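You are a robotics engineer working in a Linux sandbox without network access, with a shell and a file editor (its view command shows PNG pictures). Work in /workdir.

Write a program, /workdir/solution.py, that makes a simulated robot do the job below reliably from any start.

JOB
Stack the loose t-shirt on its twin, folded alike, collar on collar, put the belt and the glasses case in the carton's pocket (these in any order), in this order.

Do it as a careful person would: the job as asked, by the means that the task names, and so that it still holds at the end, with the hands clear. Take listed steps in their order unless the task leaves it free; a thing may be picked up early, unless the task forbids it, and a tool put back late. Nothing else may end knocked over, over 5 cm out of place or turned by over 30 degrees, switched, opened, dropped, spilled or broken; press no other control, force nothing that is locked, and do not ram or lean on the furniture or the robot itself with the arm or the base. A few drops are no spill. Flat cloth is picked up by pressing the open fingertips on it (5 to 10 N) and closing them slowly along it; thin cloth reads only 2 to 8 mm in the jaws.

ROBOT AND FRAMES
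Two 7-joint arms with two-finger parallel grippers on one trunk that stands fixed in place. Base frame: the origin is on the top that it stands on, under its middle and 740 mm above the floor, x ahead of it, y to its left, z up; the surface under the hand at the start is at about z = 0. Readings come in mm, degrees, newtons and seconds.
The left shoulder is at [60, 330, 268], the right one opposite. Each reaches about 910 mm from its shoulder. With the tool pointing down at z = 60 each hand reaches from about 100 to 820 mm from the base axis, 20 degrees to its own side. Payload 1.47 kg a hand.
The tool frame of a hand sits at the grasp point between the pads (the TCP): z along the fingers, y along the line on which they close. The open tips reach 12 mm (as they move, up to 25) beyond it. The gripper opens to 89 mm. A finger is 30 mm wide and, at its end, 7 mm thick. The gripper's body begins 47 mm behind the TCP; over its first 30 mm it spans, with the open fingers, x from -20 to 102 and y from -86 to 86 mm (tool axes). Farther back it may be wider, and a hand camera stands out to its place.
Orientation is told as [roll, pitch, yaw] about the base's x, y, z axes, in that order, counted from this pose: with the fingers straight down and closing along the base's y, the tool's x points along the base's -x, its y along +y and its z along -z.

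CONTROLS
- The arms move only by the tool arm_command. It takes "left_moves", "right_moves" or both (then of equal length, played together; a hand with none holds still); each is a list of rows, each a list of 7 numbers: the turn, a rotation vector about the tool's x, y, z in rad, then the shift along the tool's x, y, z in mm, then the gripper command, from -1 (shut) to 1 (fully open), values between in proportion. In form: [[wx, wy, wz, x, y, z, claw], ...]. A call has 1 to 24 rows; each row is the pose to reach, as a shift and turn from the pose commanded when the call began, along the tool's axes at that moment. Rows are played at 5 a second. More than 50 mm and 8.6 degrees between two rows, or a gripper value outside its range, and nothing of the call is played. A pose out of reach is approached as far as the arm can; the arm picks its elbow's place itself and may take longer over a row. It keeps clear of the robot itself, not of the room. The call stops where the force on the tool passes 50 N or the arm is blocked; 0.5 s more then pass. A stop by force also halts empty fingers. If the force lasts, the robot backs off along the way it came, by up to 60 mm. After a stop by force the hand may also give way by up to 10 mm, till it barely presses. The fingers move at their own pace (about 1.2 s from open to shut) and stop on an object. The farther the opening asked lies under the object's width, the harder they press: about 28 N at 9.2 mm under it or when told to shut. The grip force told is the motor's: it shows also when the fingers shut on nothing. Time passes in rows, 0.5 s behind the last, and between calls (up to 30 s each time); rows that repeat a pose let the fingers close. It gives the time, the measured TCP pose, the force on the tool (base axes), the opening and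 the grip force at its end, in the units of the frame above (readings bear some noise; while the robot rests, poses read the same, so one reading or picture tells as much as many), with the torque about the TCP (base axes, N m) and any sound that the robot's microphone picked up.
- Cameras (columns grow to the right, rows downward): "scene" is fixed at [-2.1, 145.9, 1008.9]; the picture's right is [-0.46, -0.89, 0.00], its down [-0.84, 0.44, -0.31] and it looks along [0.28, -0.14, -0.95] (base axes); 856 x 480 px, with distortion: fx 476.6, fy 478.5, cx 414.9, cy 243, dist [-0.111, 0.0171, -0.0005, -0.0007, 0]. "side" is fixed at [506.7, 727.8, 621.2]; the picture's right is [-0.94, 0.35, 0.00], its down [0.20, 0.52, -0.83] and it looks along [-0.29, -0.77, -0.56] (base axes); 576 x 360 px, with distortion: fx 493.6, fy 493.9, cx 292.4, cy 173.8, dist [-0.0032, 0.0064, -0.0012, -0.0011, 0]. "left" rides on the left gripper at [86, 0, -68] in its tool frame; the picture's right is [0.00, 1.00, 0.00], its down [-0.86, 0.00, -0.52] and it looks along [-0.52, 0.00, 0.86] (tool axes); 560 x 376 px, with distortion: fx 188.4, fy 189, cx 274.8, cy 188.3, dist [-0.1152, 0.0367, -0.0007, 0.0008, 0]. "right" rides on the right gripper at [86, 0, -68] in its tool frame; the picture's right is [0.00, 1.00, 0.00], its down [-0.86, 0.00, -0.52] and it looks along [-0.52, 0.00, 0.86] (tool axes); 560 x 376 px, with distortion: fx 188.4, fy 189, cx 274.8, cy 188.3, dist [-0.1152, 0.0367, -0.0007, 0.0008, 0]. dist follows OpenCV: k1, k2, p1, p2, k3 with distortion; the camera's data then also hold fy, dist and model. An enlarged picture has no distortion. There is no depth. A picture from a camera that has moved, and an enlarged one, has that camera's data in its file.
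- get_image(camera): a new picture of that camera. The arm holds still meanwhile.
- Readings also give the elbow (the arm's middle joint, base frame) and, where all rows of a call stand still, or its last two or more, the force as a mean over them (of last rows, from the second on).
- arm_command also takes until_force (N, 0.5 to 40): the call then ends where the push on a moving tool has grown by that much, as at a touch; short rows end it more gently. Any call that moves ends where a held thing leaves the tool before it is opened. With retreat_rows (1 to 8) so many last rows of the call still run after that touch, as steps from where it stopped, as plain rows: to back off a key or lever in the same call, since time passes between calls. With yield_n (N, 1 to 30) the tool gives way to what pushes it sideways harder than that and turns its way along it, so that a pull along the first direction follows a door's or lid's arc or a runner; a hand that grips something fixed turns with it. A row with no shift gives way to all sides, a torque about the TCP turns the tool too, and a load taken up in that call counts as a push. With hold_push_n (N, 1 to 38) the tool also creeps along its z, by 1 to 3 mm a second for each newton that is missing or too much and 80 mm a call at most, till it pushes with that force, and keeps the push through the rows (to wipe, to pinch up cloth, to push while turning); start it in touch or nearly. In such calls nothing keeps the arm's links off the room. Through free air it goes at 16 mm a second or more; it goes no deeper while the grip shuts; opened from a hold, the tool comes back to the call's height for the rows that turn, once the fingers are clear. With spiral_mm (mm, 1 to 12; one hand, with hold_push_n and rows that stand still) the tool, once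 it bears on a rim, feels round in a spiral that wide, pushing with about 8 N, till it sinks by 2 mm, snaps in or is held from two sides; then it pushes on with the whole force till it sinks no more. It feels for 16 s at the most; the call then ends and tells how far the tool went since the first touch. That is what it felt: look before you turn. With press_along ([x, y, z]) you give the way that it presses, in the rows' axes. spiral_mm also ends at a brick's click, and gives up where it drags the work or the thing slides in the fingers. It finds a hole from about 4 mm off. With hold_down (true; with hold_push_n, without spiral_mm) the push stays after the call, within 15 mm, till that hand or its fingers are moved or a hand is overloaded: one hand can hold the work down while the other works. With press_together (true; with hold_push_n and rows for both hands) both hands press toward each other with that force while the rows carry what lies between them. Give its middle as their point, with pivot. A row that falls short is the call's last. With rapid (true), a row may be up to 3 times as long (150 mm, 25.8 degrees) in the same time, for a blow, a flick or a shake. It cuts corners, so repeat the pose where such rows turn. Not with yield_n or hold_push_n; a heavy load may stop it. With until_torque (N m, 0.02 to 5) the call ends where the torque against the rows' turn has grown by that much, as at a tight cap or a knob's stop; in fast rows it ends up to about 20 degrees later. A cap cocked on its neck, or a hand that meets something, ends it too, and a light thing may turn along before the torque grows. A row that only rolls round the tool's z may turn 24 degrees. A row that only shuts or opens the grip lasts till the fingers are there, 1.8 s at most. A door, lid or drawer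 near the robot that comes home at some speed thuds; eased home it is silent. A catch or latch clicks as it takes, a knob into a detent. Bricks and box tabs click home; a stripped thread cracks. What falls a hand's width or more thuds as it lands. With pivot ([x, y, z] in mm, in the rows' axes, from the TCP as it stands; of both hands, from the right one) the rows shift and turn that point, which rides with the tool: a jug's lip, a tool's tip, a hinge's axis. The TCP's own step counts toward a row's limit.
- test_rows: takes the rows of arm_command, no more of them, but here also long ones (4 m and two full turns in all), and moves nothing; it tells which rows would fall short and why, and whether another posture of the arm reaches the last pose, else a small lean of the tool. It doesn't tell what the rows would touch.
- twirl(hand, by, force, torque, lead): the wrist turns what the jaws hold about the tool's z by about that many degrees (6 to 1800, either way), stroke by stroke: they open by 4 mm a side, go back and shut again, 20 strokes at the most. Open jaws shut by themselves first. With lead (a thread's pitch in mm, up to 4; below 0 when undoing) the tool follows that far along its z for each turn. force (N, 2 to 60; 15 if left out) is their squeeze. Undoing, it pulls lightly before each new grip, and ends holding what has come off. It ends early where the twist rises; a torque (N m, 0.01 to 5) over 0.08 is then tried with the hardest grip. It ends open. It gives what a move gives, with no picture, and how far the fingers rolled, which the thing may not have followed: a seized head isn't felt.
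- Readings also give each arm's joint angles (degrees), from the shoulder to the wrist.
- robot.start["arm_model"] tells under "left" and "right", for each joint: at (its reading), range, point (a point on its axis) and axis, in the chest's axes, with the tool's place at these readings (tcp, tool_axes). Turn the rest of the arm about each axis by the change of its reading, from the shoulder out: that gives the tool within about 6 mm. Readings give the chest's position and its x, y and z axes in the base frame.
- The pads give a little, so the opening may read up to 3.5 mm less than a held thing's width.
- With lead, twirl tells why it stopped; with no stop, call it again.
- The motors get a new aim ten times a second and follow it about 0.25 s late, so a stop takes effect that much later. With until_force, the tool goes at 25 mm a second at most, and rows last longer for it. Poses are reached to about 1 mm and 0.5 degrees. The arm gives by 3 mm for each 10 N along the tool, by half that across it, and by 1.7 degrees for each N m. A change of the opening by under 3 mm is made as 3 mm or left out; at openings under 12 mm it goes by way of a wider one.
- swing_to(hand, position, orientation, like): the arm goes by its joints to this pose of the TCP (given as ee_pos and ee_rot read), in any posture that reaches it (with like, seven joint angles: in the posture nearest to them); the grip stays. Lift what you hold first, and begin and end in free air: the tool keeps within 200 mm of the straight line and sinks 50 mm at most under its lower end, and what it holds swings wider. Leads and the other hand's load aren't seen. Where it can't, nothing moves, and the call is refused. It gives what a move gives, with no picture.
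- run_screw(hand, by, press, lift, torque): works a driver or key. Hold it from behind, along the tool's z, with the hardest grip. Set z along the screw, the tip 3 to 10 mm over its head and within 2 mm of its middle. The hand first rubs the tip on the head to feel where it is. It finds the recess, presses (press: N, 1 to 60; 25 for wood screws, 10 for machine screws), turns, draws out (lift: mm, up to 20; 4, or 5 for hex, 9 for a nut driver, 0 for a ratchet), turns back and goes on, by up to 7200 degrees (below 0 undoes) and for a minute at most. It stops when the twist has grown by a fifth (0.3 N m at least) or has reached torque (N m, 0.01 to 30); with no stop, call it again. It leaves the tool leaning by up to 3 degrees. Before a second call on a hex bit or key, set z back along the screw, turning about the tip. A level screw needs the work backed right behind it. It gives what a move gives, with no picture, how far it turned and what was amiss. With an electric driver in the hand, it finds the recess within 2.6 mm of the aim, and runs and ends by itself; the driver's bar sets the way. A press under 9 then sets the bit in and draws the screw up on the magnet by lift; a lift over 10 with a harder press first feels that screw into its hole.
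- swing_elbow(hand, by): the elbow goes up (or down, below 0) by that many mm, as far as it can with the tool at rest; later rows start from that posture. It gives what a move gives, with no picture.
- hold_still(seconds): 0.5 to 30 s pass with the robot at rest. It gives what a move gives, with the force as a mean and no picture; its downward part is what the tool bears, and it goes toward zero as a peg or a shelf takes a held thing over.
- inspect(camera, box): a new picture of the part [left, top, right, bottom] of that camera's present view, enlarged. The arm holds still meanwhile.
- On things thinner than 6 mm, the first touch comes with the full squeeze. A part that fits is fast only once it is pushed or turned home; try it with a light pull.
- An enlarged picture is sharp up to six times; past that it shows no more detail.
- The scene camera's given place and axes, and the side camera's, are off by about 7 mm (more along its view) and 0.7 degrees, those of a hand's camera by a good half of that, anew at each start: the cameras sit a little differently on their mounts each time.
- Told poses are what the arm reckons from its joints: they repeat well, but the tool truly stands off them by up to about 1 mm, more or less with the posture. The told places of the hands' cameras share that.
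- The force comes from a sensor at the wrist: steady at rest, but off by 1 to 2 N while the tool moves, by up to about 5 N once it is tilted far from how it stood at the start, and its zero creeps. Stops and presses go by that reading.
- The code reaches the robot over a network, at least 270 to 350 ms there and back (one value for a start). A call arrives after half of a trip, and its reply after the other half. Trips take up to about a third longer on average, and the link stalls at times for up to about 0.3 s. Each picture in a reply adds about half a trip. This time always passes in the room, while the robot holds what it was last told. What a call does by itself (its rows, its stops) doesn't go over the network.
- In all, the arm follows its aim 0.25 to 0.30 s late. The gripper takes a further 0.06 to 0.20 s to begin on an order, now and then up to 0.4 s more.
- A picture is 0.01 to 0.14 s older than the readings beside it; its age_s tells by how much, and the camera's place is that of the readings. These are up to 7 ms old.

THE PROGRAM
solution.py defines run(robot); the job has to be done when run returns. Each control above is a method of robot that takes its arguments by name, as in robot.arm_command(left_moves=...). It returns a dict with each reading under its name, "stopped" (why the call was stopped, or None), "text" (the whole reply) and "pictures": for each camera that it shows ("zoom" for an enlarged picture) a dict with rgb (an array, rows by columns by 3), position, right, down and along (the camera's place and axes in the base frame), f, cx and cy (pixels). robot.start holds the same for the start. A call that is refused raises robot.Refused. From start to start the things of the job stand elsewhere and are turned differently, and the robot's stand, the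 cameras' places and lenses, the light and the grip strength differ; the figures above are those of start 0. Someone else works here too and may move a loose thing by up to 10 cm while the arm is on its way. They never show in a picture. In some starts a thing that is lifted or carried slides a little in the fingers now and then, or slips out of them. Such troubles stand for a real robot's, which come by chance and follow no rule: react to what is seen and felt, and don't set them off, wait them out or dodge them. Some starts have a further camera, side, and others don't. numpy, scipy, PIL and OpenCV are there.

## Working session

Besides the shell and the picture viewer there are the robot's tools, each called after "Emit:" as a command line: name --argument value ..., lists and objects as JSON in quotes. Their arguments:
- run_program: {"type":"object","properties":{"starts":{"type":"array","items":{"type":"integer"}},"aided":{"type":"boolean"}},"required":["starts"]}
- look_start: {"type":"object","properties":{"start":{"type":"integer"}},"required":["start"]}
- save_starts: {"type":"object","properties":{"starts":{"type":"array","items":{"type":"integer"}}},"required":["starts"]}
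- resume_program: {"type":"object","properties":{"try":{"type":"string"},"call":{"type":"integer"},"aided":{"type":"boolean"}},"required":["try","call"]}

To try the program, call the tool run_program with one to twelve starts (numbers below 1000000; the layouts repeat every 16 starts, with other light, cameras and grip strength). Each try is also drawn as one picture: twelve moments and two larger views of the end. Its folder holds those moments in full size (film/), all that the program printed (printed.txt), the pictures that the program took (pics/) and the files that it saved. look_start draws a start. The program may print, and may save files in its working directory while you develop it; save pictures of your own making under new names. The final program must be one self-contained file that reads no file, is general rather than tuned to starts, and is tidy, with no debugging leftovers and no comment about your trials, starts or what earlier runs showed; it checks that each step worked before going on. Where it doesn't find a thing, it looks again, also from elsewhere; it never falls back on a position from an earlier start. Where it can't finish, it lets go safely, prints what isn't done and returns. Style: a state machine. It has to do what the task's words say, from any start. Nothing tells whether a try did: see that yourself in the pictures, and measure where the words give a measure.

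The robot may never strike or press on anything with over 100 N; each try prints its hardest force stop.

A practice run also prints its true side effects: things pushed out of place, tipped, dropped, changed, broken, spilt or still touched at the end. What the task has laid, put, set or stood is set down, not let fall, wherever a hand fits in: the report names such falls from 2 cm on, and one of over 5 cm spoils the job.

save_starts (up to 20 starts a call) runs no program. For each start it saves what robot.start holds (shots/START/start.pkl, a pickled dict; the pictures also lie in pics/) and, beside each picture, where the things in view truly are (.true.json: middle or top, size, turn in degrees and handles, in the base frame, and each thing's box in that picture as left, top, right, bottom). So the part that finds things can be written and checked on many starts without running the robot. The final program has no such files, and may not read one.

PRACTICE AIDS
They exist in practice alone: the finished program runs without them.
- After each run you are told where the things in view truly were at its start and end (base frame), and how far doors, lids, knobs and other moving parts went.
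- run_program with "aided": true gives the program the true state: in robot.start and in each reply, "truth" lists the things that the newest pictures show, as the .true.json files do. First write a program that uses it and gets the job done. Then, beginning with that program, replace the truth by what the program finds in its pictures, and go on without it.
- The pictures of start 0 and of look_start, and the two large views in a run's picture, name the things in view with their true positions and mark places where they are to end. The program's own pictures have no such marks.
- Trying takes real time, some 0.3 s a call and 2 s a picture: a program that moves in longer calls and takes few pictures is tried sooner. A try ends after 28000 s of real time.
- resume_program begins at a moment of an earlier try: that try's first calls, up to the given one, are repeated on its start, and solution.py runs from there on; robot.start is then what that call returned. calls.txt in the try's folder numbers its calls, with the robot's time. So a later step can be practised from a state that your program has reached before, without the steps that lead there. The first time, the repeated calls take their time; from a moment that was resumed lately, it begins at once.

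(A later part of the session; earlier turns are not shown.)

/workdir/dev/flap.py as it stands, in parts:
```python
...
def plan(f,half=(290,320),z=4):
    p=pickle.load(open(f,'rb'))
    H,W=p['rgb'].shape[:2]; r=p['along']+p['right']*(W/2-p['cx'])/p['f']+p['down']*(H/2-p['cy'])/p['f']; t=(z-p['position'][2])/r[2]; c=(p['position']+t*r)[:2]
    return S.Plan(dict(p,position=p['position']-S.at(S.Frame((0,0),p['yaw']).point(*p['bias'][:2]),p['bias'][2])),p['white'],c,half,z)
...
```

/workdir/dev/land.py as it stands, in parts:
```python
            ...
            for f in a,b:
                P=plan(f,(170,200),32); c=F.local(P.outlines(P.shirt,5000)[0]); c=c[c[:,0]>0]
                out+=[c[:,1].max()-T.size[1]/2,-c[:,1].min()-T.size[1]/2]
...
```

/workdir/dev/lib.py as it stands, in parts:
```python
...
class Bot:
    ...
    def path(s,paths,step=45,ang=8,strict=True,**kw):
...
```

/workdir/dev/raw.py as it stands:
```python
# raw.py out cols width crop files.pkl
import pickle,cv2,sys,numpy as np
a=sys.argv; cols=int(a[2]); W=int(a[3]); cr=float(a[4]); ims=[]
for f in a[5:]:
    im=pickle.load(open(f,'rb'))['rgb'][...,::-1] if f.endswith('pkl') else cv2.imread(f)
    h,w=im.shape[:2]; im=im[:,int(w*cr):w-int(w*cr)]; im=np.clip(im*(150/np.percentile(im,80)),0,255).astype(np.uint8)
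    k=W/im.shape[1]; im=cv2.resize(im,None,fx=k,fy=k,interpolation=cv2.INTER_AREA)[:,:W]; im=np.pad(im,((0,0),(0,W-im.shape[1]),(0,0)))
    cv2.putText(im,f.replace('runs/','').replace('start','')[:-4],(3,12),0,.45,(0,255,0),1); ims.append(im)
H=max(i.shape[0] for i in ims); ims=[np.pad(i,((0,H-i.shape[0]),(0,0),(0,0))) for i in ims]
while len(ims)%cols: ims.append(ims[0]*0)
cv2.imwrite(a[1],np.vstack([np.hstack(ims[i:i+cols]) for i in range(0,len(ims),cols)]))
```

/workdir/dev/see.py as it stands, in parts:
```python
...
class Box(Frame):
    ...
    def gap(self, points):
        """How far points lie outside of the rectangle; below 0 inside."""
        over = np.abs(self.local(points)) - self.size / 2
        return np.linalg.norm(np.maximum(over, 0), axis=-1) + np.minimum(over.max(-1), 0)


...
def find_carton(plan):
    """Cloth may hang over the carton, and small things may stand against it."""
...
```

Emit:
run_program --starts '[368,369,370,371,372,373,374,375,376,377,378,379]'

```text
start 368: the program ran to its end; ended at 285 s after 119 calls; force stops 0; side effects: ret tee is still touched; picture: runs/031_start368/film.png
truly, at the start (base frame, mm): yellow t-shirt middle [536.0, -81.0, 30.0], its own corners (two of the hem, then the upper outer ends) [[505.0, -103.0, 7.0], [533.0, -100.0, 1.0], [609.0, -153.0, 1.0], [488.0, 11.0, 1.0]], the middle of its top edge [573.0, -47.0, 1.0], 21% lying open; belt middle [129.0, 42.0, 13.0], turned -114.0 degrees; carton's pocket top [446.0, 108.0, 4.0], turned -88.0 degrees; glasses case middle [225.0, 121.0, 18.0], turned 17.0 degrees; returns carton middle [441.0, 227.0, 23.0], turned -88.0 degrees; folded yellow t-shirt middle [437.0, 269.0, 14.0], turned -88.0 degrees
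truly, at the end (base frame, mm): yellow t-shirt middle [535.0, 280.0, 301.0], its own corners (two of the hem, then the upper outer ends) [[560.0, 279.0, 84.0], [565.0, 267.0, 76.0], [538.0, 189.0, 369.0], [551.0, 356.0, 397.0]], the middle of its top edge [509.0, 273.0, 437.0], 9% lying open; belt middle [129.0, 42.0, 13.0], turned -114.0 degrees; carton's pocket top [446.0, 108.0, 4.0], turned -88.0 degrees; glasses case middle [225.0, 121.0, 18.0], turned 17.0 degrees

start 369: the program ran to its end; ended at 309 s after 131 calls; force stops 0; side effects: ret carton was pushed out of place; ret tee is still touched; picture: runs/031_start369/film.png
truly, at the start (base frame, mm): yellow t-shirt middle [431.0, 84.0, 30.0], its own corners (two of the hem, then the upper outer ends) [[404.0, 58.0, 8.0], [431.0, 65.0, 1.0], [514.0, 23.0, 1.0], [371.0, 170.0, 1.0]], the middle of its top edge [463.0, 123.0, 1.0], 22% lying open; belt middle [192.0, 356.0, 13.0], turned -164.0 degrees; carton's pocket top [463.0, 307.0, 4.0], turned -92.0 degrees; glasses case middle [209.0, 522.0, 18.0], turned 22.0 degrees; thumb nut middle [311.0, 985.0, 70.0], turned -90.0 degrees; scrap tray middle [378.0, 717.0, 20.0], turned -90.0 degrees; guide bar middle [311.0, 985.0, 54.0], turned -90.0 degrees; blue roller middle [398.0, 854.0, 40.0], turned -90.0 degrees; blue roller middle [398.0, 906.0, 40.0], turned -90.0 degrees
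truly, at the end (base frame, mm): yellow t-shirt middle [562.0, 315.0, 301.0], its own corners (two of the hem, then the upper outer ends) [[568.0, 298.0, 80.0], [609.0, 336.0, 91.0], [572.0, 234.0, 380.0], [581.0, 377.0, 360.0]], the middle of its top edge [537.0, 317.0, 443.0], 9% lying open; belt middle [192.0, 356.0, 13.0], turned -164.0 degrees; carton's pocket top [462.0, 153.0, 4.0], turned -92.0 degrees; glasses case middle [209.0, 522.0, 18.0], turned 22.0 degrees

start 370: the program ran to its end; ended at 268 s after 119 calls; force stops 0; side effects: ret tee is still touched; picture: runs/031_start370/film.png
truly, at the start (base frame, mm): yellow t-shirt middle [463.0, -113.0, 30.0], its own corners (two of the hem, then the upper outer ends) [[428.0, -127.0, 7.0], [455.0, -131.0, 1.0], [516.0, -202.0, 1.0], [440.0, -12.0, 1.0]], the middle of its top edge [507.0, -90.0, 1.0], 21% lying open; belt middle [243.0, 125.0, 13.0], turned -174.0 degrees; carton's pocket top [433.0, 116.0, 4.0], turned -90.0 degrees; glasses case middle [176.0, 239.0, 18.0], turned 157.0 degrees; folded yellow t-shirt middle [430.0, 278.0, 14.0], turned -91.0 degrees; returns carton middle [433.0, 235.0, 23.0], turned -90.0 degrees; scrap tray middle [378.0, 517.0, 20.0], turned -90.0 degrees
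truly, at the end (base frame, mm): yellow t-shirt middle [532.0, 281.0, 301.0], its own corners (two of the hem, then the upper outer ends) [[557.0, 282.0, 81.0], [575.0, 270.0, 80.0], [538.0, 226.0, 375.0], [558.0, 339.0, 381.0]], the middle of its top edge [507.0, 275.0, 446.0], 8% lying open; belt middle [243.0, 125.0, 13.0], turned -174.0 degrees; carton's pocket top [433.0, 116.0, 4.0], turned -90.0 degrees; glasses case middle [176.0, 239.0, 18.0], turned 157.0 degrees

start 371: the program ran to its end; ended at 290 s after 121 calls; force stops 0; side effects: ret tee is still touched; picture: runs/031_start371/film.png
truly, at the start (base frame, mm): yellow t-shirt middle [456.0, -105.0, 30.0], its own corners (two of the hem, then the upper outer ends) [[419.0, -113.0, 7.0], [446.0, -121.0, 1.0], [495.0, -200.0, 1.0], [448.0, -1.0, 1.0]], the middle of its top edge [503.0, -88.0, 1.0], 21% lying open; belt middle [217.0, 68.0, 13.0], turned 11.0 degrees; carton's pocket top [457.0, 115.0, 4.0], turned -91.0 degrees; glasses case middle [80.0, 150.0, 18.0], turned -31.0 degrees; folded yellow t-shirt middle [458.0, 277.0, 14.0], turned -92.0 degrees; returns carton middle [460.0, 234.0, 23.0], turned -91.0 degrees; scrap tray middle [328.0, 517.0, 20.0], turned -90.0 degrees; blue roller middle [348.0, 654.0, 40.0], turned -90.0 degrees
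truly, at the end (base frame, mm): yellow t-shirt middle [558.0, 279.0, 302.0], its own corners (two of the hem, then the upper outer ends) [[574.0, 272.0, 81.0], [597.0, 293.0, 86.0], [577.0, 192.0, 375.0], [586.0, 355.0, 394.0]], the middle of its top edge [534.0, 275.0, 443.0], 8% lying open; belt middle [217.0, 68.0, 13.0], turned 11.0 degrees; carton's pocket top [457.0, 115.0, 4.0], turned -91.0 degrees; glasses case middle [80.0, 150.0, 18.0], turned -31.0 degrees

start 372: the program ran to its end; ended at 400 s after 162 calls; force stops 0; side effects: ret tee is still touched; picture: runs/031_start372/film.png
truly, at the start (base frame, mm): yellow t-shirt middle [518.0, -102.0, 30.0], its own corners (two of the hem, then the upper outer ends) [[482.0, -115.0, 8.0], [510.0, -120.0, 1.0], [567.0, -193.0, 1.0], [500.0, 0.0, 1.0]], the middle of its top edge [563.0, -81.0, 2.0], 21% lying open; belt middle [139.0, 177.0, 13.0], turned -34.0 degrees; carton's pocket top [453.0, 116.0, 4.0], turned -92.0 degrees; glasses case middle [231.0, 173.0, 18.0], turned 179.0 degrees; folded yellow t-shirt middle [456.0, 278.0, 14.0], turned -92.0 degrees; returns carton middle [457.0, 235.0, 23.0], turned -92.0 degrees; scrap tray middle [378.0, 517.0, 20.0], turned -90.0 degrees
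truly, at the end (base frame, mm): yellow t-shirt middle [556.0, 280.0, 299.0], its own corners (two of the hem, then the upper outer ends) [[585.0, 293.0, 74.0], [584.0, 273.0, 84.0], [574.0, 191.0, 386.0], [576.0, 336.0, 380.0]], the middle of its top edge [533.0, 280.0, 447.0], 8% lying open; belt middle [139.0, 177.0, 13.0], turned -34.0 degrees; carton's pocket top [453.0, 116.0, 4.0], turned -92.0 degrees; glasses case middle [231.0, 173.0, 18.0], turned 179.0 degrees

start 373: the program ran to its end; ended at 279 s after 120 calls; force stops 0; side effects: ret tee is still touched; picture: runs/031_start373/film.png
truly, at the start (base frame, mm): yellow t-shirt middle [488.0, -113.0, 30.0], its own corners (two of the hem, then the upper outer ends) [[454.0, -129.0, 7.0], [481.0, -131.0, 1.0], [545.0, -199.0, 1.0], [461.0, -13.0, 1.0]], the middle of its top edge [531.0, -88.0, 1.0], 21% lying open; belt middle [227.0, 73.0, 13.0], turned -96.0 degrees; carton's pocket top [431.0, 110.0, 4.0], turned -92.0 degrees; glasses case middle [173.0, 235.0, 18.0], turned 42.0 degrees; folded yellow t-shirt middle [435.0, 272.0, 14.0], turned -93.0 degrees; returns carton middle [436.0, 229.0, 23.0], turned -92.0 degrees; scrap tray middle [378.0, 517.0, 20.0], turned -90.0 degrees
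truly, at the end (base frame, mm): yellow t-shirt middle [532.0, 276.0, 299.0], its own corners (two of the hem, then the upper outer ends) [[547.0, 286.0, 80.0], [549.0, 279.0, 77.0], [546.0, 214.0, 377.0], [550.0, 348.0, 392.0]], the middle of its top edge [508.0, 266.0, 448.0], 9% lying open; belt middle [227.0, 73.0, 13.0], turned -96.0 degrees; carton's pocket top [431.0, 110.0, 4.0], turned -92.0 degrees; glasses case middle [173.0, 235.0, 18.0], turned 42.0 degrees

start 374: the program ran to its end; ended at 268 s after 119 calls; force stops 0; side effects: ret tee is still touched; picture: runs/031_start374/film.png
truly, at the start (base frame, mm): yellow t-shirt middle [490.0, -109.0, 30.0], its own corners (two of the hem, then the upper outer ends) [[452.0, -110.0, 8.0], [476.0, -123.0, 1.0], [510.0, -210.0, 1.0], [502.0, -5.0, 1.0]], the middle of its top edge [539.0, -101.0, 1.0], 21% lying open; belt middle [187.0, 109.0, 13.0], turned -90.0 degrees; carton's pocket top [436.0, 104.0, 4.0], turned -89.0 degrees; glasses case middle [186.0, 244.0, 18.0], turned -31.0 degrees; folded yellow t-shirt middle [431.0, 266.0, 14.0], turned -89.0 degrees; returns carton middle [434.0, 223.0, 23.0], turned -89.0 degrees; scrap tray middle [378.0, 517.0, 20.0], turned -90.0 degrees
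truly, at the end (base frame, mm): yellow t-shirt middle [530.0, 275.0, 302.0], its own corners (two of the hem, then the upper outer ends) [[546.0, 285.0, 82.0], [562.0, 280.0, 79.0], [550.0, 199.0, 384.0], [523.0, 324.0, 449.0]], the middle of its top edge [507.0, 262.0, 446.0], 8% lying open; belt middle [187.0, 109.0, 13.0], turned -90.0 degrees; carton's pocket top [436.0, 104.0, 4.0], turned -89.0 degrees; glasses case middle [186.0, 244.0, 18.0], turned -31.0 degrees

start 375: the program ran to its end; ended at 298 s after 129 calls; force stops 0; side effects: ret tee is still touched; picture: runs/031_start375/film.png
truly, at the start (base frame, mm): yellow t-shirt middle [506.0, -123.0, 30.0], its own corners (two of the hem, then the upper outer ends) [[470.0, -133.0, 8.0], [496.0, -139.0, 1.0], [550.0, -216.0, 1.0], [494.0, -19.0, 1.0]], the middle of its top edge [552.0, -104.0, 1.0], 22% lying open; belt middle [176.0, 89.0, 13.0], turned 110.0 degrees; carton's pocket top [507.0, 114.0, 4.0], turned -86.0 degrees; glasses case middle [225.0, 294.0, 18.0], turned 164.0 degrees; folded yellow t-shirt middle [494.0, 275.0, 14.0], turned -87.0 degrees; returns carton middle [500.0, 233.0, 23.0], turned -86.0 degrees; scrap tray middle [378.0, 517.0, 20.0], turned -90.0 degrees
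truly, at the end (base frame, mm): yellow t-shirt middle [596.0, 290.0, 300.0], its own corners (two of the hem, then the upper outer ends) [[619.0, 299.0, 77.0], [637.0, 321.0, 89.0], [615.0, 227.0, 381.0], [611.0, 352.0, 385.0]], the middle of its top edge [573.0, 278.0, 437.0], 9% lying open; belt middle [176.0, 89.0, 13.0], turned 110.0 degrees; carton's pocket top [507.0, 114.0, 4.0], turned -86.0 degrees; glasses case middle [225.0, 294.0, 18.0], turned 164.0 degrees
fold_second_side: a move ended early (out of reach)

start 376: the program ran to its end; ended at 312 s after 131 calls; force stops 0; side effects: ret carton was pushed out of place; ret tee is still touched; picture: runs/031_start376/film.png
truly, at the start (base frame, mm): yellow t-shirt middle [521.0, 205.0, 30.0], its own corners (two of the hem, then the upper outer ends) [[494.0, 179.0, 8.0], [521.0, 186.0, 1.0], [604.0, 145.0, 1.0], [460.0, 290.0, 1.0]], the middle of its top edge [552.0, 244.0, 1.0], 21% lying open; belt middle [140.0, 600.0, 13.0], turned 1.0 degrees; carton's pocket top [424.0, 409.0, 4.0], turned -91.0 degrees; glasses case middle [180.0, 440.0, 18.0], turned -99.0 degrees; little bottle middle [324.0, -197.0, 39.0], turned -45.0 degrees; little bottle middle [456.0, -201.0, 39.0], turned -120.0 degrees; soap middle [390.0, -225.0, 28.0], turned -82.0 degrees; nail brush middle [324.0, -265.0, 35.0], turned -96.0 degrees; little bottle middle [456.0, -265.0, 39.0], turned -95.0 degrees; gift box middle [338.0, -265.0, 17.0], turned 0.0 degrees; soap middle [390.0, -305.0, 28.0], turned -96.0 degrees; little bottle middle [456.0, -329.0, 39.0], turned -70.0 degrees
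truly, at the end (base frame, mm): yellow t-shirt middle [528.0, 352.0, 300.0], its own corners (two of the hem, then the upper outer ends) [[542.0, 344.0, 77.0], [599.0, 370.0, 96.0], [537.0, 282.0, 388.0], [554.0, 423.0, 369.0]], the middle of its top edge [500.0, 350.0, 439.0], 10% lying open; belt middle [140.0, 600.0, 13.0], turned 1.0 degrees; carton's pocket top [423.0, 186.0, 4.0], turned -91.0 degrees; glasses case middle [180.0, 440.0, 18.0], turned -99.0 degrees

start 377: the program ran to its end; ended at 271 s after 119 calls; force stops 0; side effects: ret tee is still touched; picture: runs/031_start377/film.png
truly, at the start (base frame, mm): yellow t-shirt middle [456.0, -116.0, 30.0], its own corners (two of the hem, then the upper outer ends) [[428.0, -141.0, 7.0], [455.0, -135.0, 1.0], [536.0, -180.0, 1.0], [399.0, -29.0, 1.0]], the middle of its top edge [489.0, -78.0, 1.0], 21% lying open; belt middle [193.0, 66.0, 13.0], turned -146.0 degrees; carton's pocket top [433.0, 116.0, 4.0], turned -90.0 degrees; glasses case middle [60.0, 162.0, 18.0], turned -151.0 degrees; returns carton middle [433.0, 235.0, 23.0], turned -90.0 degrees; folded yellow t-shirt middle [430.0, 278.0, 14.0], turned -91.0 degrees; scrap tray middle [378.0, 517.0, 20.0], turned -90.0 degrees
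truly, at the end (base frame, mm): yellow t-shirt middle [537.0, 283.0, 302.0], its own corners (two of the hem, then the upper outer ends) [[567.0, 278.0, 87.0], [564.0, 265.0, 77.0], [543.0, 223.0, 370.0], [551.0, 359.0, 389.0]], the middle of its top edge [507.0, 272.0, 441.0], 8% lying open; belt middle [193.0, 66.0, 13.0], turned -146.0 degrees; carton's pocket top [433.0, 116.0, 4.0], turned -90.0 degrees; glasses case middle [60.0, 162.0, 18.0], turned -151.0 degrees

start 378: the program ran to its end; ended at 276 s after 119 calls; force stops 0; side effects: ret tee is still touched; picture: runs/031_start378/film.png
truly, at the start (base frame, mm): yellow t-shirt middle [489.0, -102.0, 30.0], its own corners (two of the hem, then the upper outer ends) [[460.0, -126.0, 8.0], [487.0, -121.0, 1.0], [567.0, -170.0, 1.0], [436.0, -13.0, 1.0]], the middle of its top edge [524.0, -66.0, 1.0], 21% lying open; belt middle [158.0, 17.0, 13.0], turned 46.0 degrees; carton's pocket top [412.0, 118.0, 4.0], turned -89.0 degrees; glasses case middle [89.0, 174.0, 18.0], turned 16.0 degrees; returns carton middle [410.0, 237.0, 23.0], turned -89.0 degrees; folded yellow t-shirt middle [407.0, 280.0, 14.0], turned -90.0 degrees
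truly, at the end (base frame, mm): yellow t-shirt middle [507.0, 286.0, 299.0], its own corners (two of the hem, then the upper outer ends) [[542.0, 287.0, 86.0], [526.0, 244.0, 72.0], [558.0, 282.0, 378.0], [530.0, 357.0, 384.0]], the middle of its top edge [483.0, 278.0, 447.0], 8% lying open; belt middle [158.0, 17.0, 13.0], turned 46.0 degrees; carton's pocket top [412.0, 118.0, 4.0], turned -89.0 degrees; glasses case middle [89.0, 174.0, 18.0], turned 16.0 degrees

start 379: the program ran to its end; ended at 301 s after 130 calls; force stops 0; side effects: ret carton was pushed out of place; ret tee is still touched; picture: runs/031_start379/film.png
truly, at the start (base frame, mm): yellow t-shirt middle [429.0, 187.0, 30.0], its own corners (two of the hem, then the upper outer ends) [[392.0, 180.0, 7.0], [418.0, 171.0, 1.0], [465.0, 91.0, 1.0], [425.0, 291.0, 1.0]], the middle of its top edge [477.0, 202.0, 1.0], 21% lying open; belt middle [178.0, 378.0, 13.0], turned -170.0 degrees; carton's pocket top [421.0, 417.0, 4.0], turned -89.0 degrees; glasses case middle [78.0, 536.0, 18.0], turned -162.0 degrees; little bottle middle [456.0, -201.0, 39.0], turned -120.0 degrees; little bottle middle [324.0, -197.0, 39.0], turned -45.0 degrees; soap middle [390.0, -225.0, 28.0], turned -82.0 degrees; little bottle middle [456.0, -265.0, 39.0], turned -95.0 degrees; nail brush middle [324.0, -265.0, 35.0], turned -96.0 degrees; soap middle [390.0, -305.0, 28.0], turned -96.0 degrees
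truly, at the end (base frame, mm): yellow t-shirt middle [519.0, 364.0, 301.0], its own corners (two of the hem, then the upper outer ends) [[547.0, 376.0, 80.0], [577.0, 377.0, 90.0], [531.0, 286.0, 388.0], [544.0, 404.0, 386.0]], the middle of its top edge [492.0, 356.0, 440.0], 9% lying open; belt middle [178.0, 378.0, 13.0], turned -170.0 degrees; carton's pocket top [421.0, 194.0, 4.0], turned -89.0 degrees; glasses case middle [78.0, 536.0, 18.0], turned -162.0 degrees
```

```bash
cd /workdir; python3 dev/land.py /tmp/a.png 031 | awk '{k=$2; s[k]=s[k]" | "$4" "$5" "$7" "$8} END{for(k in s)print k,s[k]}' | sort; grep -h ^tension runs/031_start37[0-3]/log.txt | awk '{printf "%s ",$2}'; echo; grep -c TROUBLE runs/031*/log.txt | grep -v ":0"; grep -B4 TROUBLE runs/031_start375/log.txt | cut -c1-330;  python3 -c "
import cv2; a=cv2.imread('/tmp/a.png'); cv2.imwrite('/tmp/a1.png',a[:1020]); cv2.imwrite('/tmp/a2.png',a[1020:])"; grep "^==" runs/031_start372/log.txt | tr '\n' ' '
```

```text
368  | 4 -2 7 5 | 9 -6 17 6 | 2 -9 1 4 | 5 51 18 7 | 1 -11 -1 3 | 1 -12 3 4 | 1 -12 -1 5
369  | 0 2 -10 10 | 0 -10 -5 10 | -1 -10 -5 10 | 0 30 6 9 | -1 -9 -8 10 | 0 -10 -1 10 | 0 -10 -6 10
370  | 3 26 -13 17 | 3 21 -10 18 | 3 16 -9 18 | 4 54 1 14 | 3 -2 -11 8 | 3 0 -8 9 | 3 -5 -9 10
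371  | 4 -2 -13 11 | 4 5 -12 12 | 4 -3 -16 11 | 4 51 39 10 | 3 -16 -16 11 | 5 -17 -16 12 | 4 -15 -16 11
372  | 3 -10 7 9 | 6 -10 9 9 | 3 -12 8 8 | 2 4 48 9 | 3 -12 -4 8 | 3 -9 0 9 | 3 -9 5 9
373  | 4 2 0 5 | 8 -8 6 6 | 4 -11 7 5 | 10 32 25 4 | 3 -14 -4 4 | 4 -12 8 6 | 4 -14 13 5
374  | 1 3 3 6 | 3 -4 7 6 | 1 -8 -11 7 | 4 -3 51 4 | 0 -9 -9 6 | 1 -10 -5 8 | 1 -9 -3 6
375  | 4 -4 13 5 | 10 -10 19 6 | 3 -10 12 5 | 11 -7 18 5 | 5 -12 13 5 | 8 -13 18 6 | 10 -12 20 6
376  | 4 -4 0 3 | 4 -9 -5 3 | 4 -9 2 1 | 7 46 7 4 | 4 -12 1 0 | 5 -13 2 2 | 4 -12 4 3
377  | 1 18 -10 8 | 4 17 -7 8 | 1 17 -14 7 | 0 30 2 7 | 1 -1 -12 6 | 2 -9 -8 8 | 1 -10 -3 7
378  | 3 -5 -10 8 | 3 15 -4 14 | 3 20 -6 23 | 3 52 3 14 | 2 17 -13 20 | 3 17 -5 19 | 3 16 0 16
379  | 4 -2 68 2 | 13 -6 43 3 | 5 -13 25 1 | 14 53 40 3 | 3 -11 41 1 | 8 -14 40 1 | 9 -9 43 2
1.2 3.5 0.2 0.2 -0.1 3.1 0.0 1.2 3.5 0.6 0.9 0.5 3.2 0.6 1.1 4.0 0.6 0.8 0.1 3.8 0.2 0.6 3.0 0.3 0.0 0.1 2.2 -0.1 
runs/031_start375/log.txt:1
63 arm_c t=154 r[264,-280,195] F[-1,0,0] o26.0 j[-9,-50,20,159,14,78,-2]
64 arm_c t=157 l[594,-221,38] F[0,0,0] o34.4 j[50,64,-4,56,-10,44,38] r[282,-280,34] F[0,0,0] o34.0 j[-9,-21,27,173,21,31,-3]
65 push t=161 l[605,-209,30] F[-1,-2,6] o2.4 j[49,64,-4,57,-10,42,37] r[283,-264,27] F[-3,-3,16] o2.8 j[-7,-18,30,173,22,28,0]
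66 arm_c t=166 l[602,-125,40] F[0,-1,0] o2.4 j[51,57,-10,66,-16,53,39] r[278,-113,50] F[0,0,0] o2.8 j[12,-12,31,164,50,27,-4]
TROUBLE Trouble('a move ended early (out of reach)')
== survey == calibrate == find_room == read_shirt == spread == read_shirt == spread_from_cuff == read_shirt == draw_out == read_shirt == spread == read_shirt == flatten == read_shirt == fold_first_side == read_shirt == fold_second_side == read_shirt == fetch_carton == lift_strip == land_strip 
```

View /tmp/a1.png

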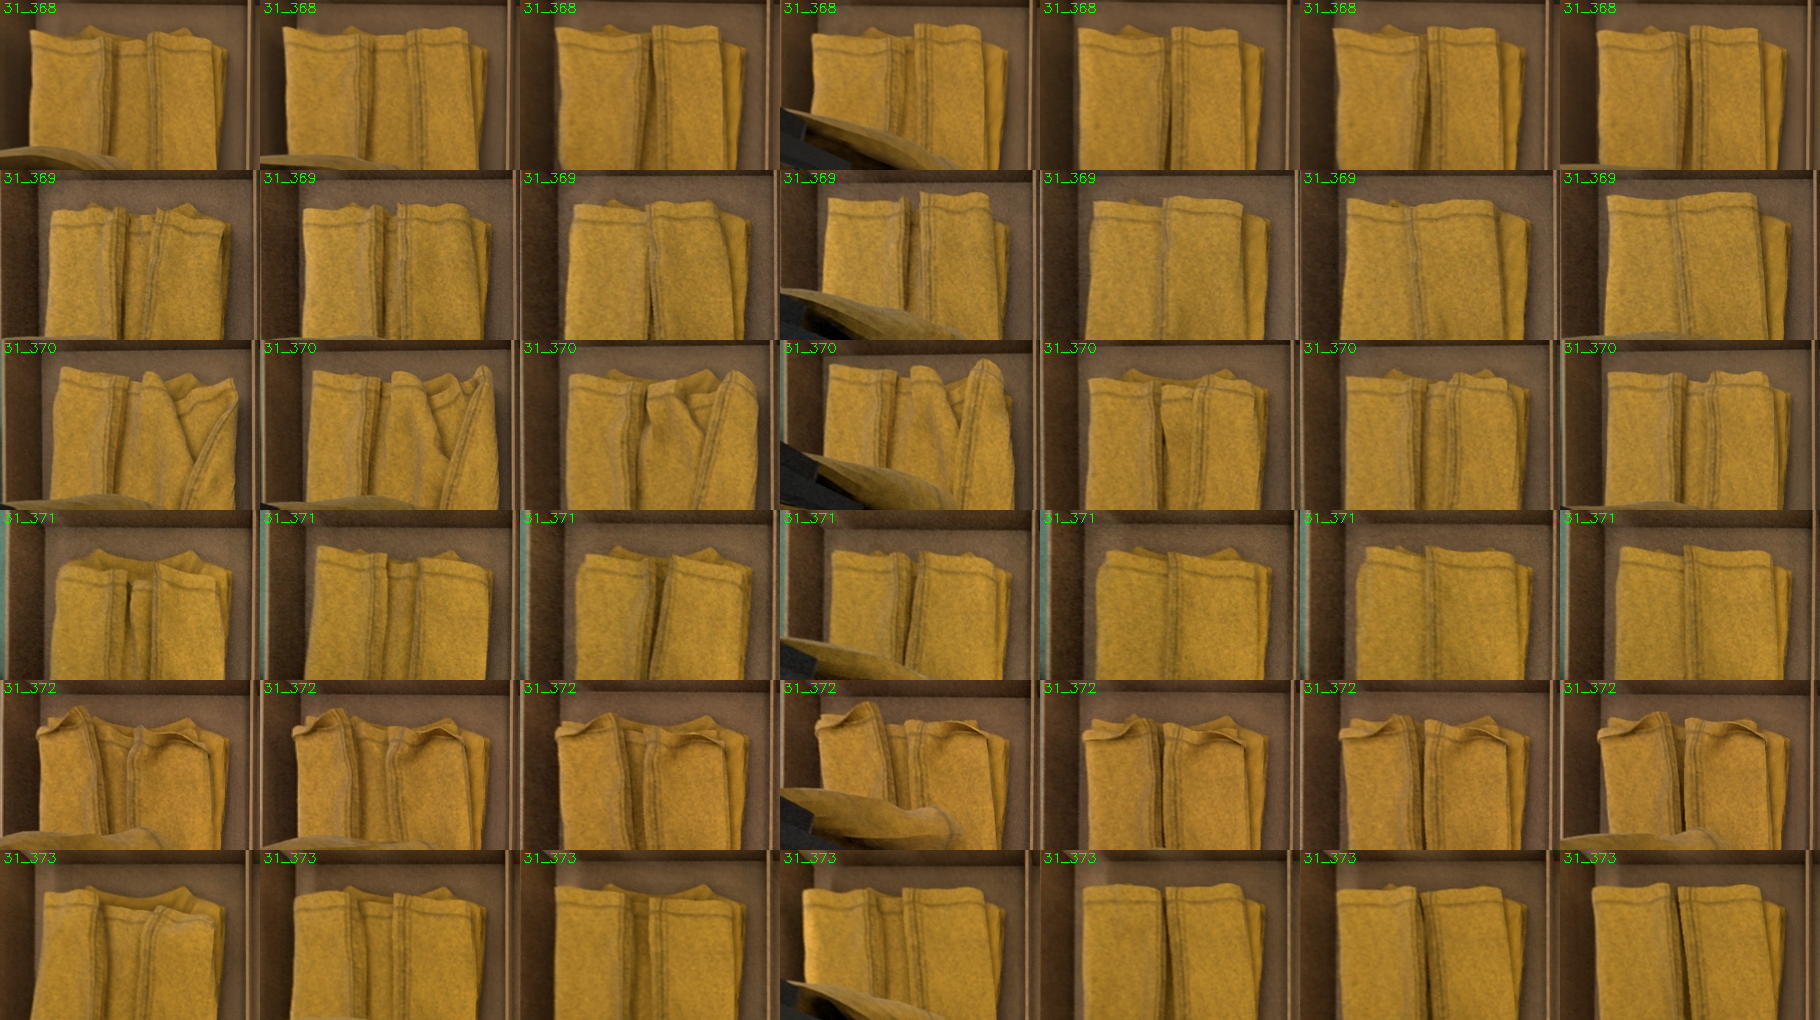

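View /tmp/a2.png

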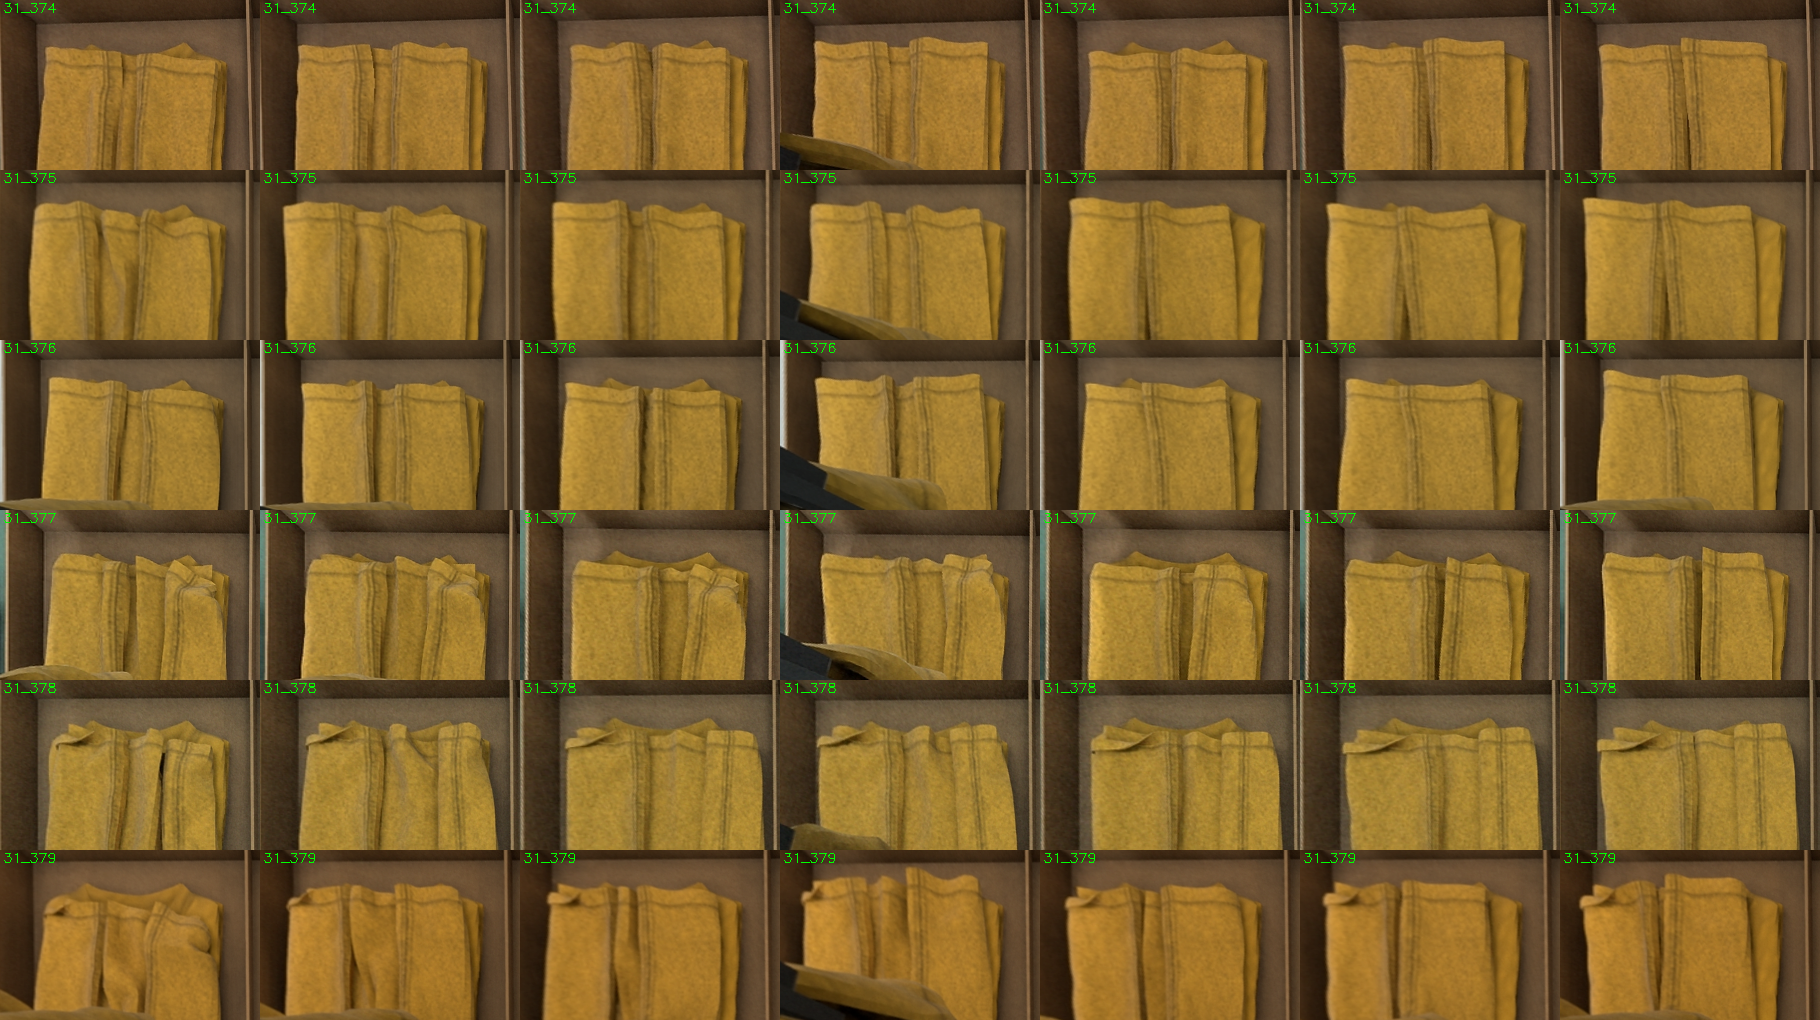

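```bash
cd /workdir; python3 dev/raw.py /tmp/a.png 7 270 0.17 $(ls runs/031_start372/p*read_shirt.pkl | head -6) $(ls runs/031_start375/p*read_shirt.pkl | tail -1); grep -E "^(shirt|cuffs|half)" runs/031_start372/log.txt | head -4; sed -n '/^66 /,/^72 /p' runs/031_start375/log.txt | cut -c1-200;  grep -E "^(shirt|first)" runs/031_start375/log.txt | sed -n 4,6p; grep -B3 "^63 " runs/031_start375/log.txt | cut -c1-150; sed -i 's/c=c\[c\[:,0\]>0\]/c=c[(c[:,0]>0)\&((c[:,0]>45)|(c[:,1]*(1 if f==a else -1)>0))]/' dev/land.py; python3 dev/land.py /tmp/b.png 027 028 029 030 031 | awk '{k=$2; if(n[k]++<5) s[k]=s[k]" |"$4" "$5" "$7" "$8} END{for(k in s)print k,s[k]}' | sort | tr '\n' ';'
```

```text
shirt x [609.4, -132.1] -20.2 L 207.3 W 183.6 A 26816.0 False False [[74, 86], [91, 91], [91, 63]]
cuffs [485.4, -7.0] [572.9, -189.8]
half 208 0.8
shirt x [572.0, -216.5] 0.0 L 293.0 W 373.0 A 85589.5 False False [[109, 85], [140, 186], [233, 197]]
66 arm_c t=166 l[602,-125,40] F[0,-1,0] o2.4 j[51,57,-10,66,-16,53,39] r[278,-113,50] F[0,0,0] o2.8 j[12,-12,31,164,50,27,-4]
TROUBLE Trouble('a move ended early (out of reach)')
== recover
67 arm_c t=167 l[603,-125,32] F[0,-1,3] o2.4 j[51,58,-10,65,-16,53,39]
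68 arm_c t=169 l[603,-125,32] F[1,0,3] o40.0 j[51,58,-10,65,-16,52,39]
69 arm_c t=171 l[602,-125,91] F[0,0,0] o39.6 j[51,53,-9,64,-15,58,37]
70 arm_c t=172 l[602,-125,191] F[0,0,0] o39.6 j[51,48,-9,56,-14,70,33]
71 swing t=176 l[381,440,325] F[0,0,0] o39.6 j[-18,-27,0,127,0,80,-19]
72 arm_c t=177 r[278,-113,32] F[-1,0,1] o2.8 j[13,-6,31,164,53,23,-7]
shirt x [616.0, -113.0] 0.0 L 431.0 W 256.0 A 108502.0 False False [[127, 120], [125, 130], [121, 119]]
first fold at [90.9, 90.2]
shirt x [621.8, -82.3] 1.0 L 430.2 W 181.3 A 74757.5 False False [[87, 86], [88, 90], [85, 95]]
first fold at [90.9, 90.2]
61 arm_c t=151 l[574,-217,195] F[0,0,0] o87.6 j[46,51,2,52,-2,62,31]
62 swing t=153 r[283,-310,255] F[0,0,0] o26.0 j[-13,-50,13,150,10,83,-8]
63 arm_c t=154 r[264,-280,195] F[-1,0,0] o26.0 j[-9,-50,20,159,14,78,-2]
288  |1 1 -8 8;289  |4 -17 -10 8;290  |2 -8 -15 7;291  |1 27 -13 10;292  |3 6 -10 10;293  |0 12 -8 2;294  |2 2 -8 5;295  |4 7 -7 7;297  |2 6 -8 7;298  |-1 11 -5 4;299  |2 8 -11 12;309  |20 -3 13 5 |20 3 16 5 |20 2 22 5;313  |2 -1 -11 8;329  |1 -12 8 7;331  |3 3 -4 5;335  |11 -4 0 10 |13 -14 6 10 |14 -13 6 10;352  |3 9 -21 26 |3 4 -22 15 |3 13 -22 20;353  |5 -13 -8 6;355  |1 -11 -6 4;356  |2 -11 -4 1;357  |1 -6 -6 8 |0 11 -13 8;358  |4 20 -8 12;360  |1 10 11 8;361  |4 -8 0 3;363  |2 1 10 4;365  |1 6 -8 8;366  |2 -8 -11 10;368  |4 -8 6 5 |9 -7 17 6 |2 -11 1 4 |5 -13 11 7 |1 -12 -1 3;369  |0 2 -10 10 |0 -11 -5 10 |-1 -11 -9 10 |0 -9 -4 9 |-1 -10 -10 10;370  |3 26 -13 17 |3 21 -12 18 |3 14 -10 18 |4 5 -7 14 |3 -4 -11 8;371  |4 -3 -17 11 |4 -1 -17 12 |4 -3 -16 11 |4 35 -12 10 |3 -16 -17 11;372  |3 -10 7 9 |6 -12 9 9 |3 -13 8 8 |2 -9 9 9 |3 -13 -4 8;373  |4 2 -6 5 |8 -8 2 6 |4 -16 5 5 |10 -14 25 4 |3 -14 -4 4;374  |1 3 -6 6 |3 -4 7 6 |1 -8 -14 7 |4 -3 3 4 |0 -9 -12 6;375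  |4 -5 6 5 |10 -11 19 6 |3 -12 12 5 |11 -9 12 5 |5 -13 9 5;376  |4 -4 -7 3 |4 -9 -5 3 |4 -10 -5 1 |7 -10 7 4 |4 -13 -3 0;377  |1 18 -13 8 |4 17 -9 8 |1 17 -14 7 |0 10 2 7 |1 -3 -13 6;378  |3 -8 -11 8 |3 6 -6 14 |3 20 -6 23 |3 0 1 14 |2 13 -13 20;379  |4 -7 -5 2 |13 -9 43 3 |5 -15 25 1 |14 -15 40 3 |3 -14 41 1;
```

View /tmp/a.png

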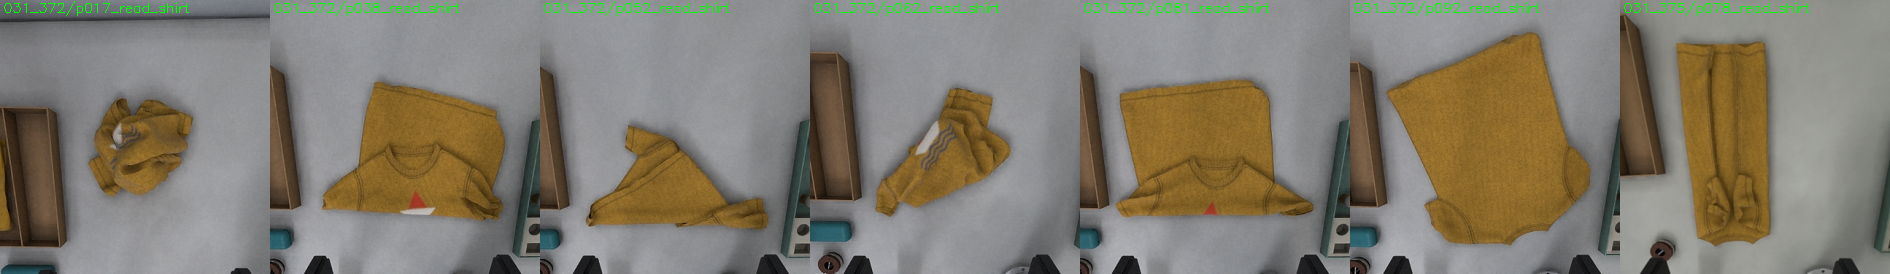

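```bash
cd /workdir; cat > /tmp/t3.py <<'E'
import sys,glob,numpy as np
sys.path.insert(0,'/workdir/dev'); from flap import plan,S
for d in sorted(glob.glob('runs/02[789]_start*')+glob.glob('runs/030_start*')):
    fs=sorted(glob.glob(d+'/p*_check_stack.pkl'))
    if not fs: continue
    out=[]
    for f in [sorted(glob.glob(d+'/p*_calibrate.pkl'))[-1]]+fs:
        P=plan(f,(215,235),45); C=S.find_carton(P); out.append((P.sail&(C.gap(P.xy)<-20)).sum())
    print(d[-3:],out[0],*['%.2f'%(o/out[0]) for o in out[1:]],end=' | ')
E
python3 /tmp/t3.py
```

```text
288 717 1.20 1.08 | 289 695 1.28 1.19 | 290 721 1.23 1.01 | 291 715 1.13 0.89 | 292 687 1.14 0.98 | 293 699 1.32 1.13 | 294 726 1.24 1.10 | 295 730 1.28 1.09 | 297 706 1.27 1.13 | 298 724 1.24 1.14 | 299 699 1.28 1.13 | 309 725 1.18 1.20 1.09 | 313 712 1.25 1.24 | 329 704 0.48 0.49 | 331 735 1.30 1.30 1.31 | 335 688 1.22 1.23 0.99 | 352 727 1.19 1.01 | 353 715 1.29 1.00 | 355 722 1.08 1.09 | 356 708 1.29 1.06 | 357 693 1.23 1.15 1.18 1.11 | 358 706 1.19 1.22 | 360 721 1.15 1.15 1.10 | 361 708 1.24 1.25 1.15 | 363 691 1.24 0.94 | 365 735 1.12 1.15 | 366 704 1.35 1.15 | 
```

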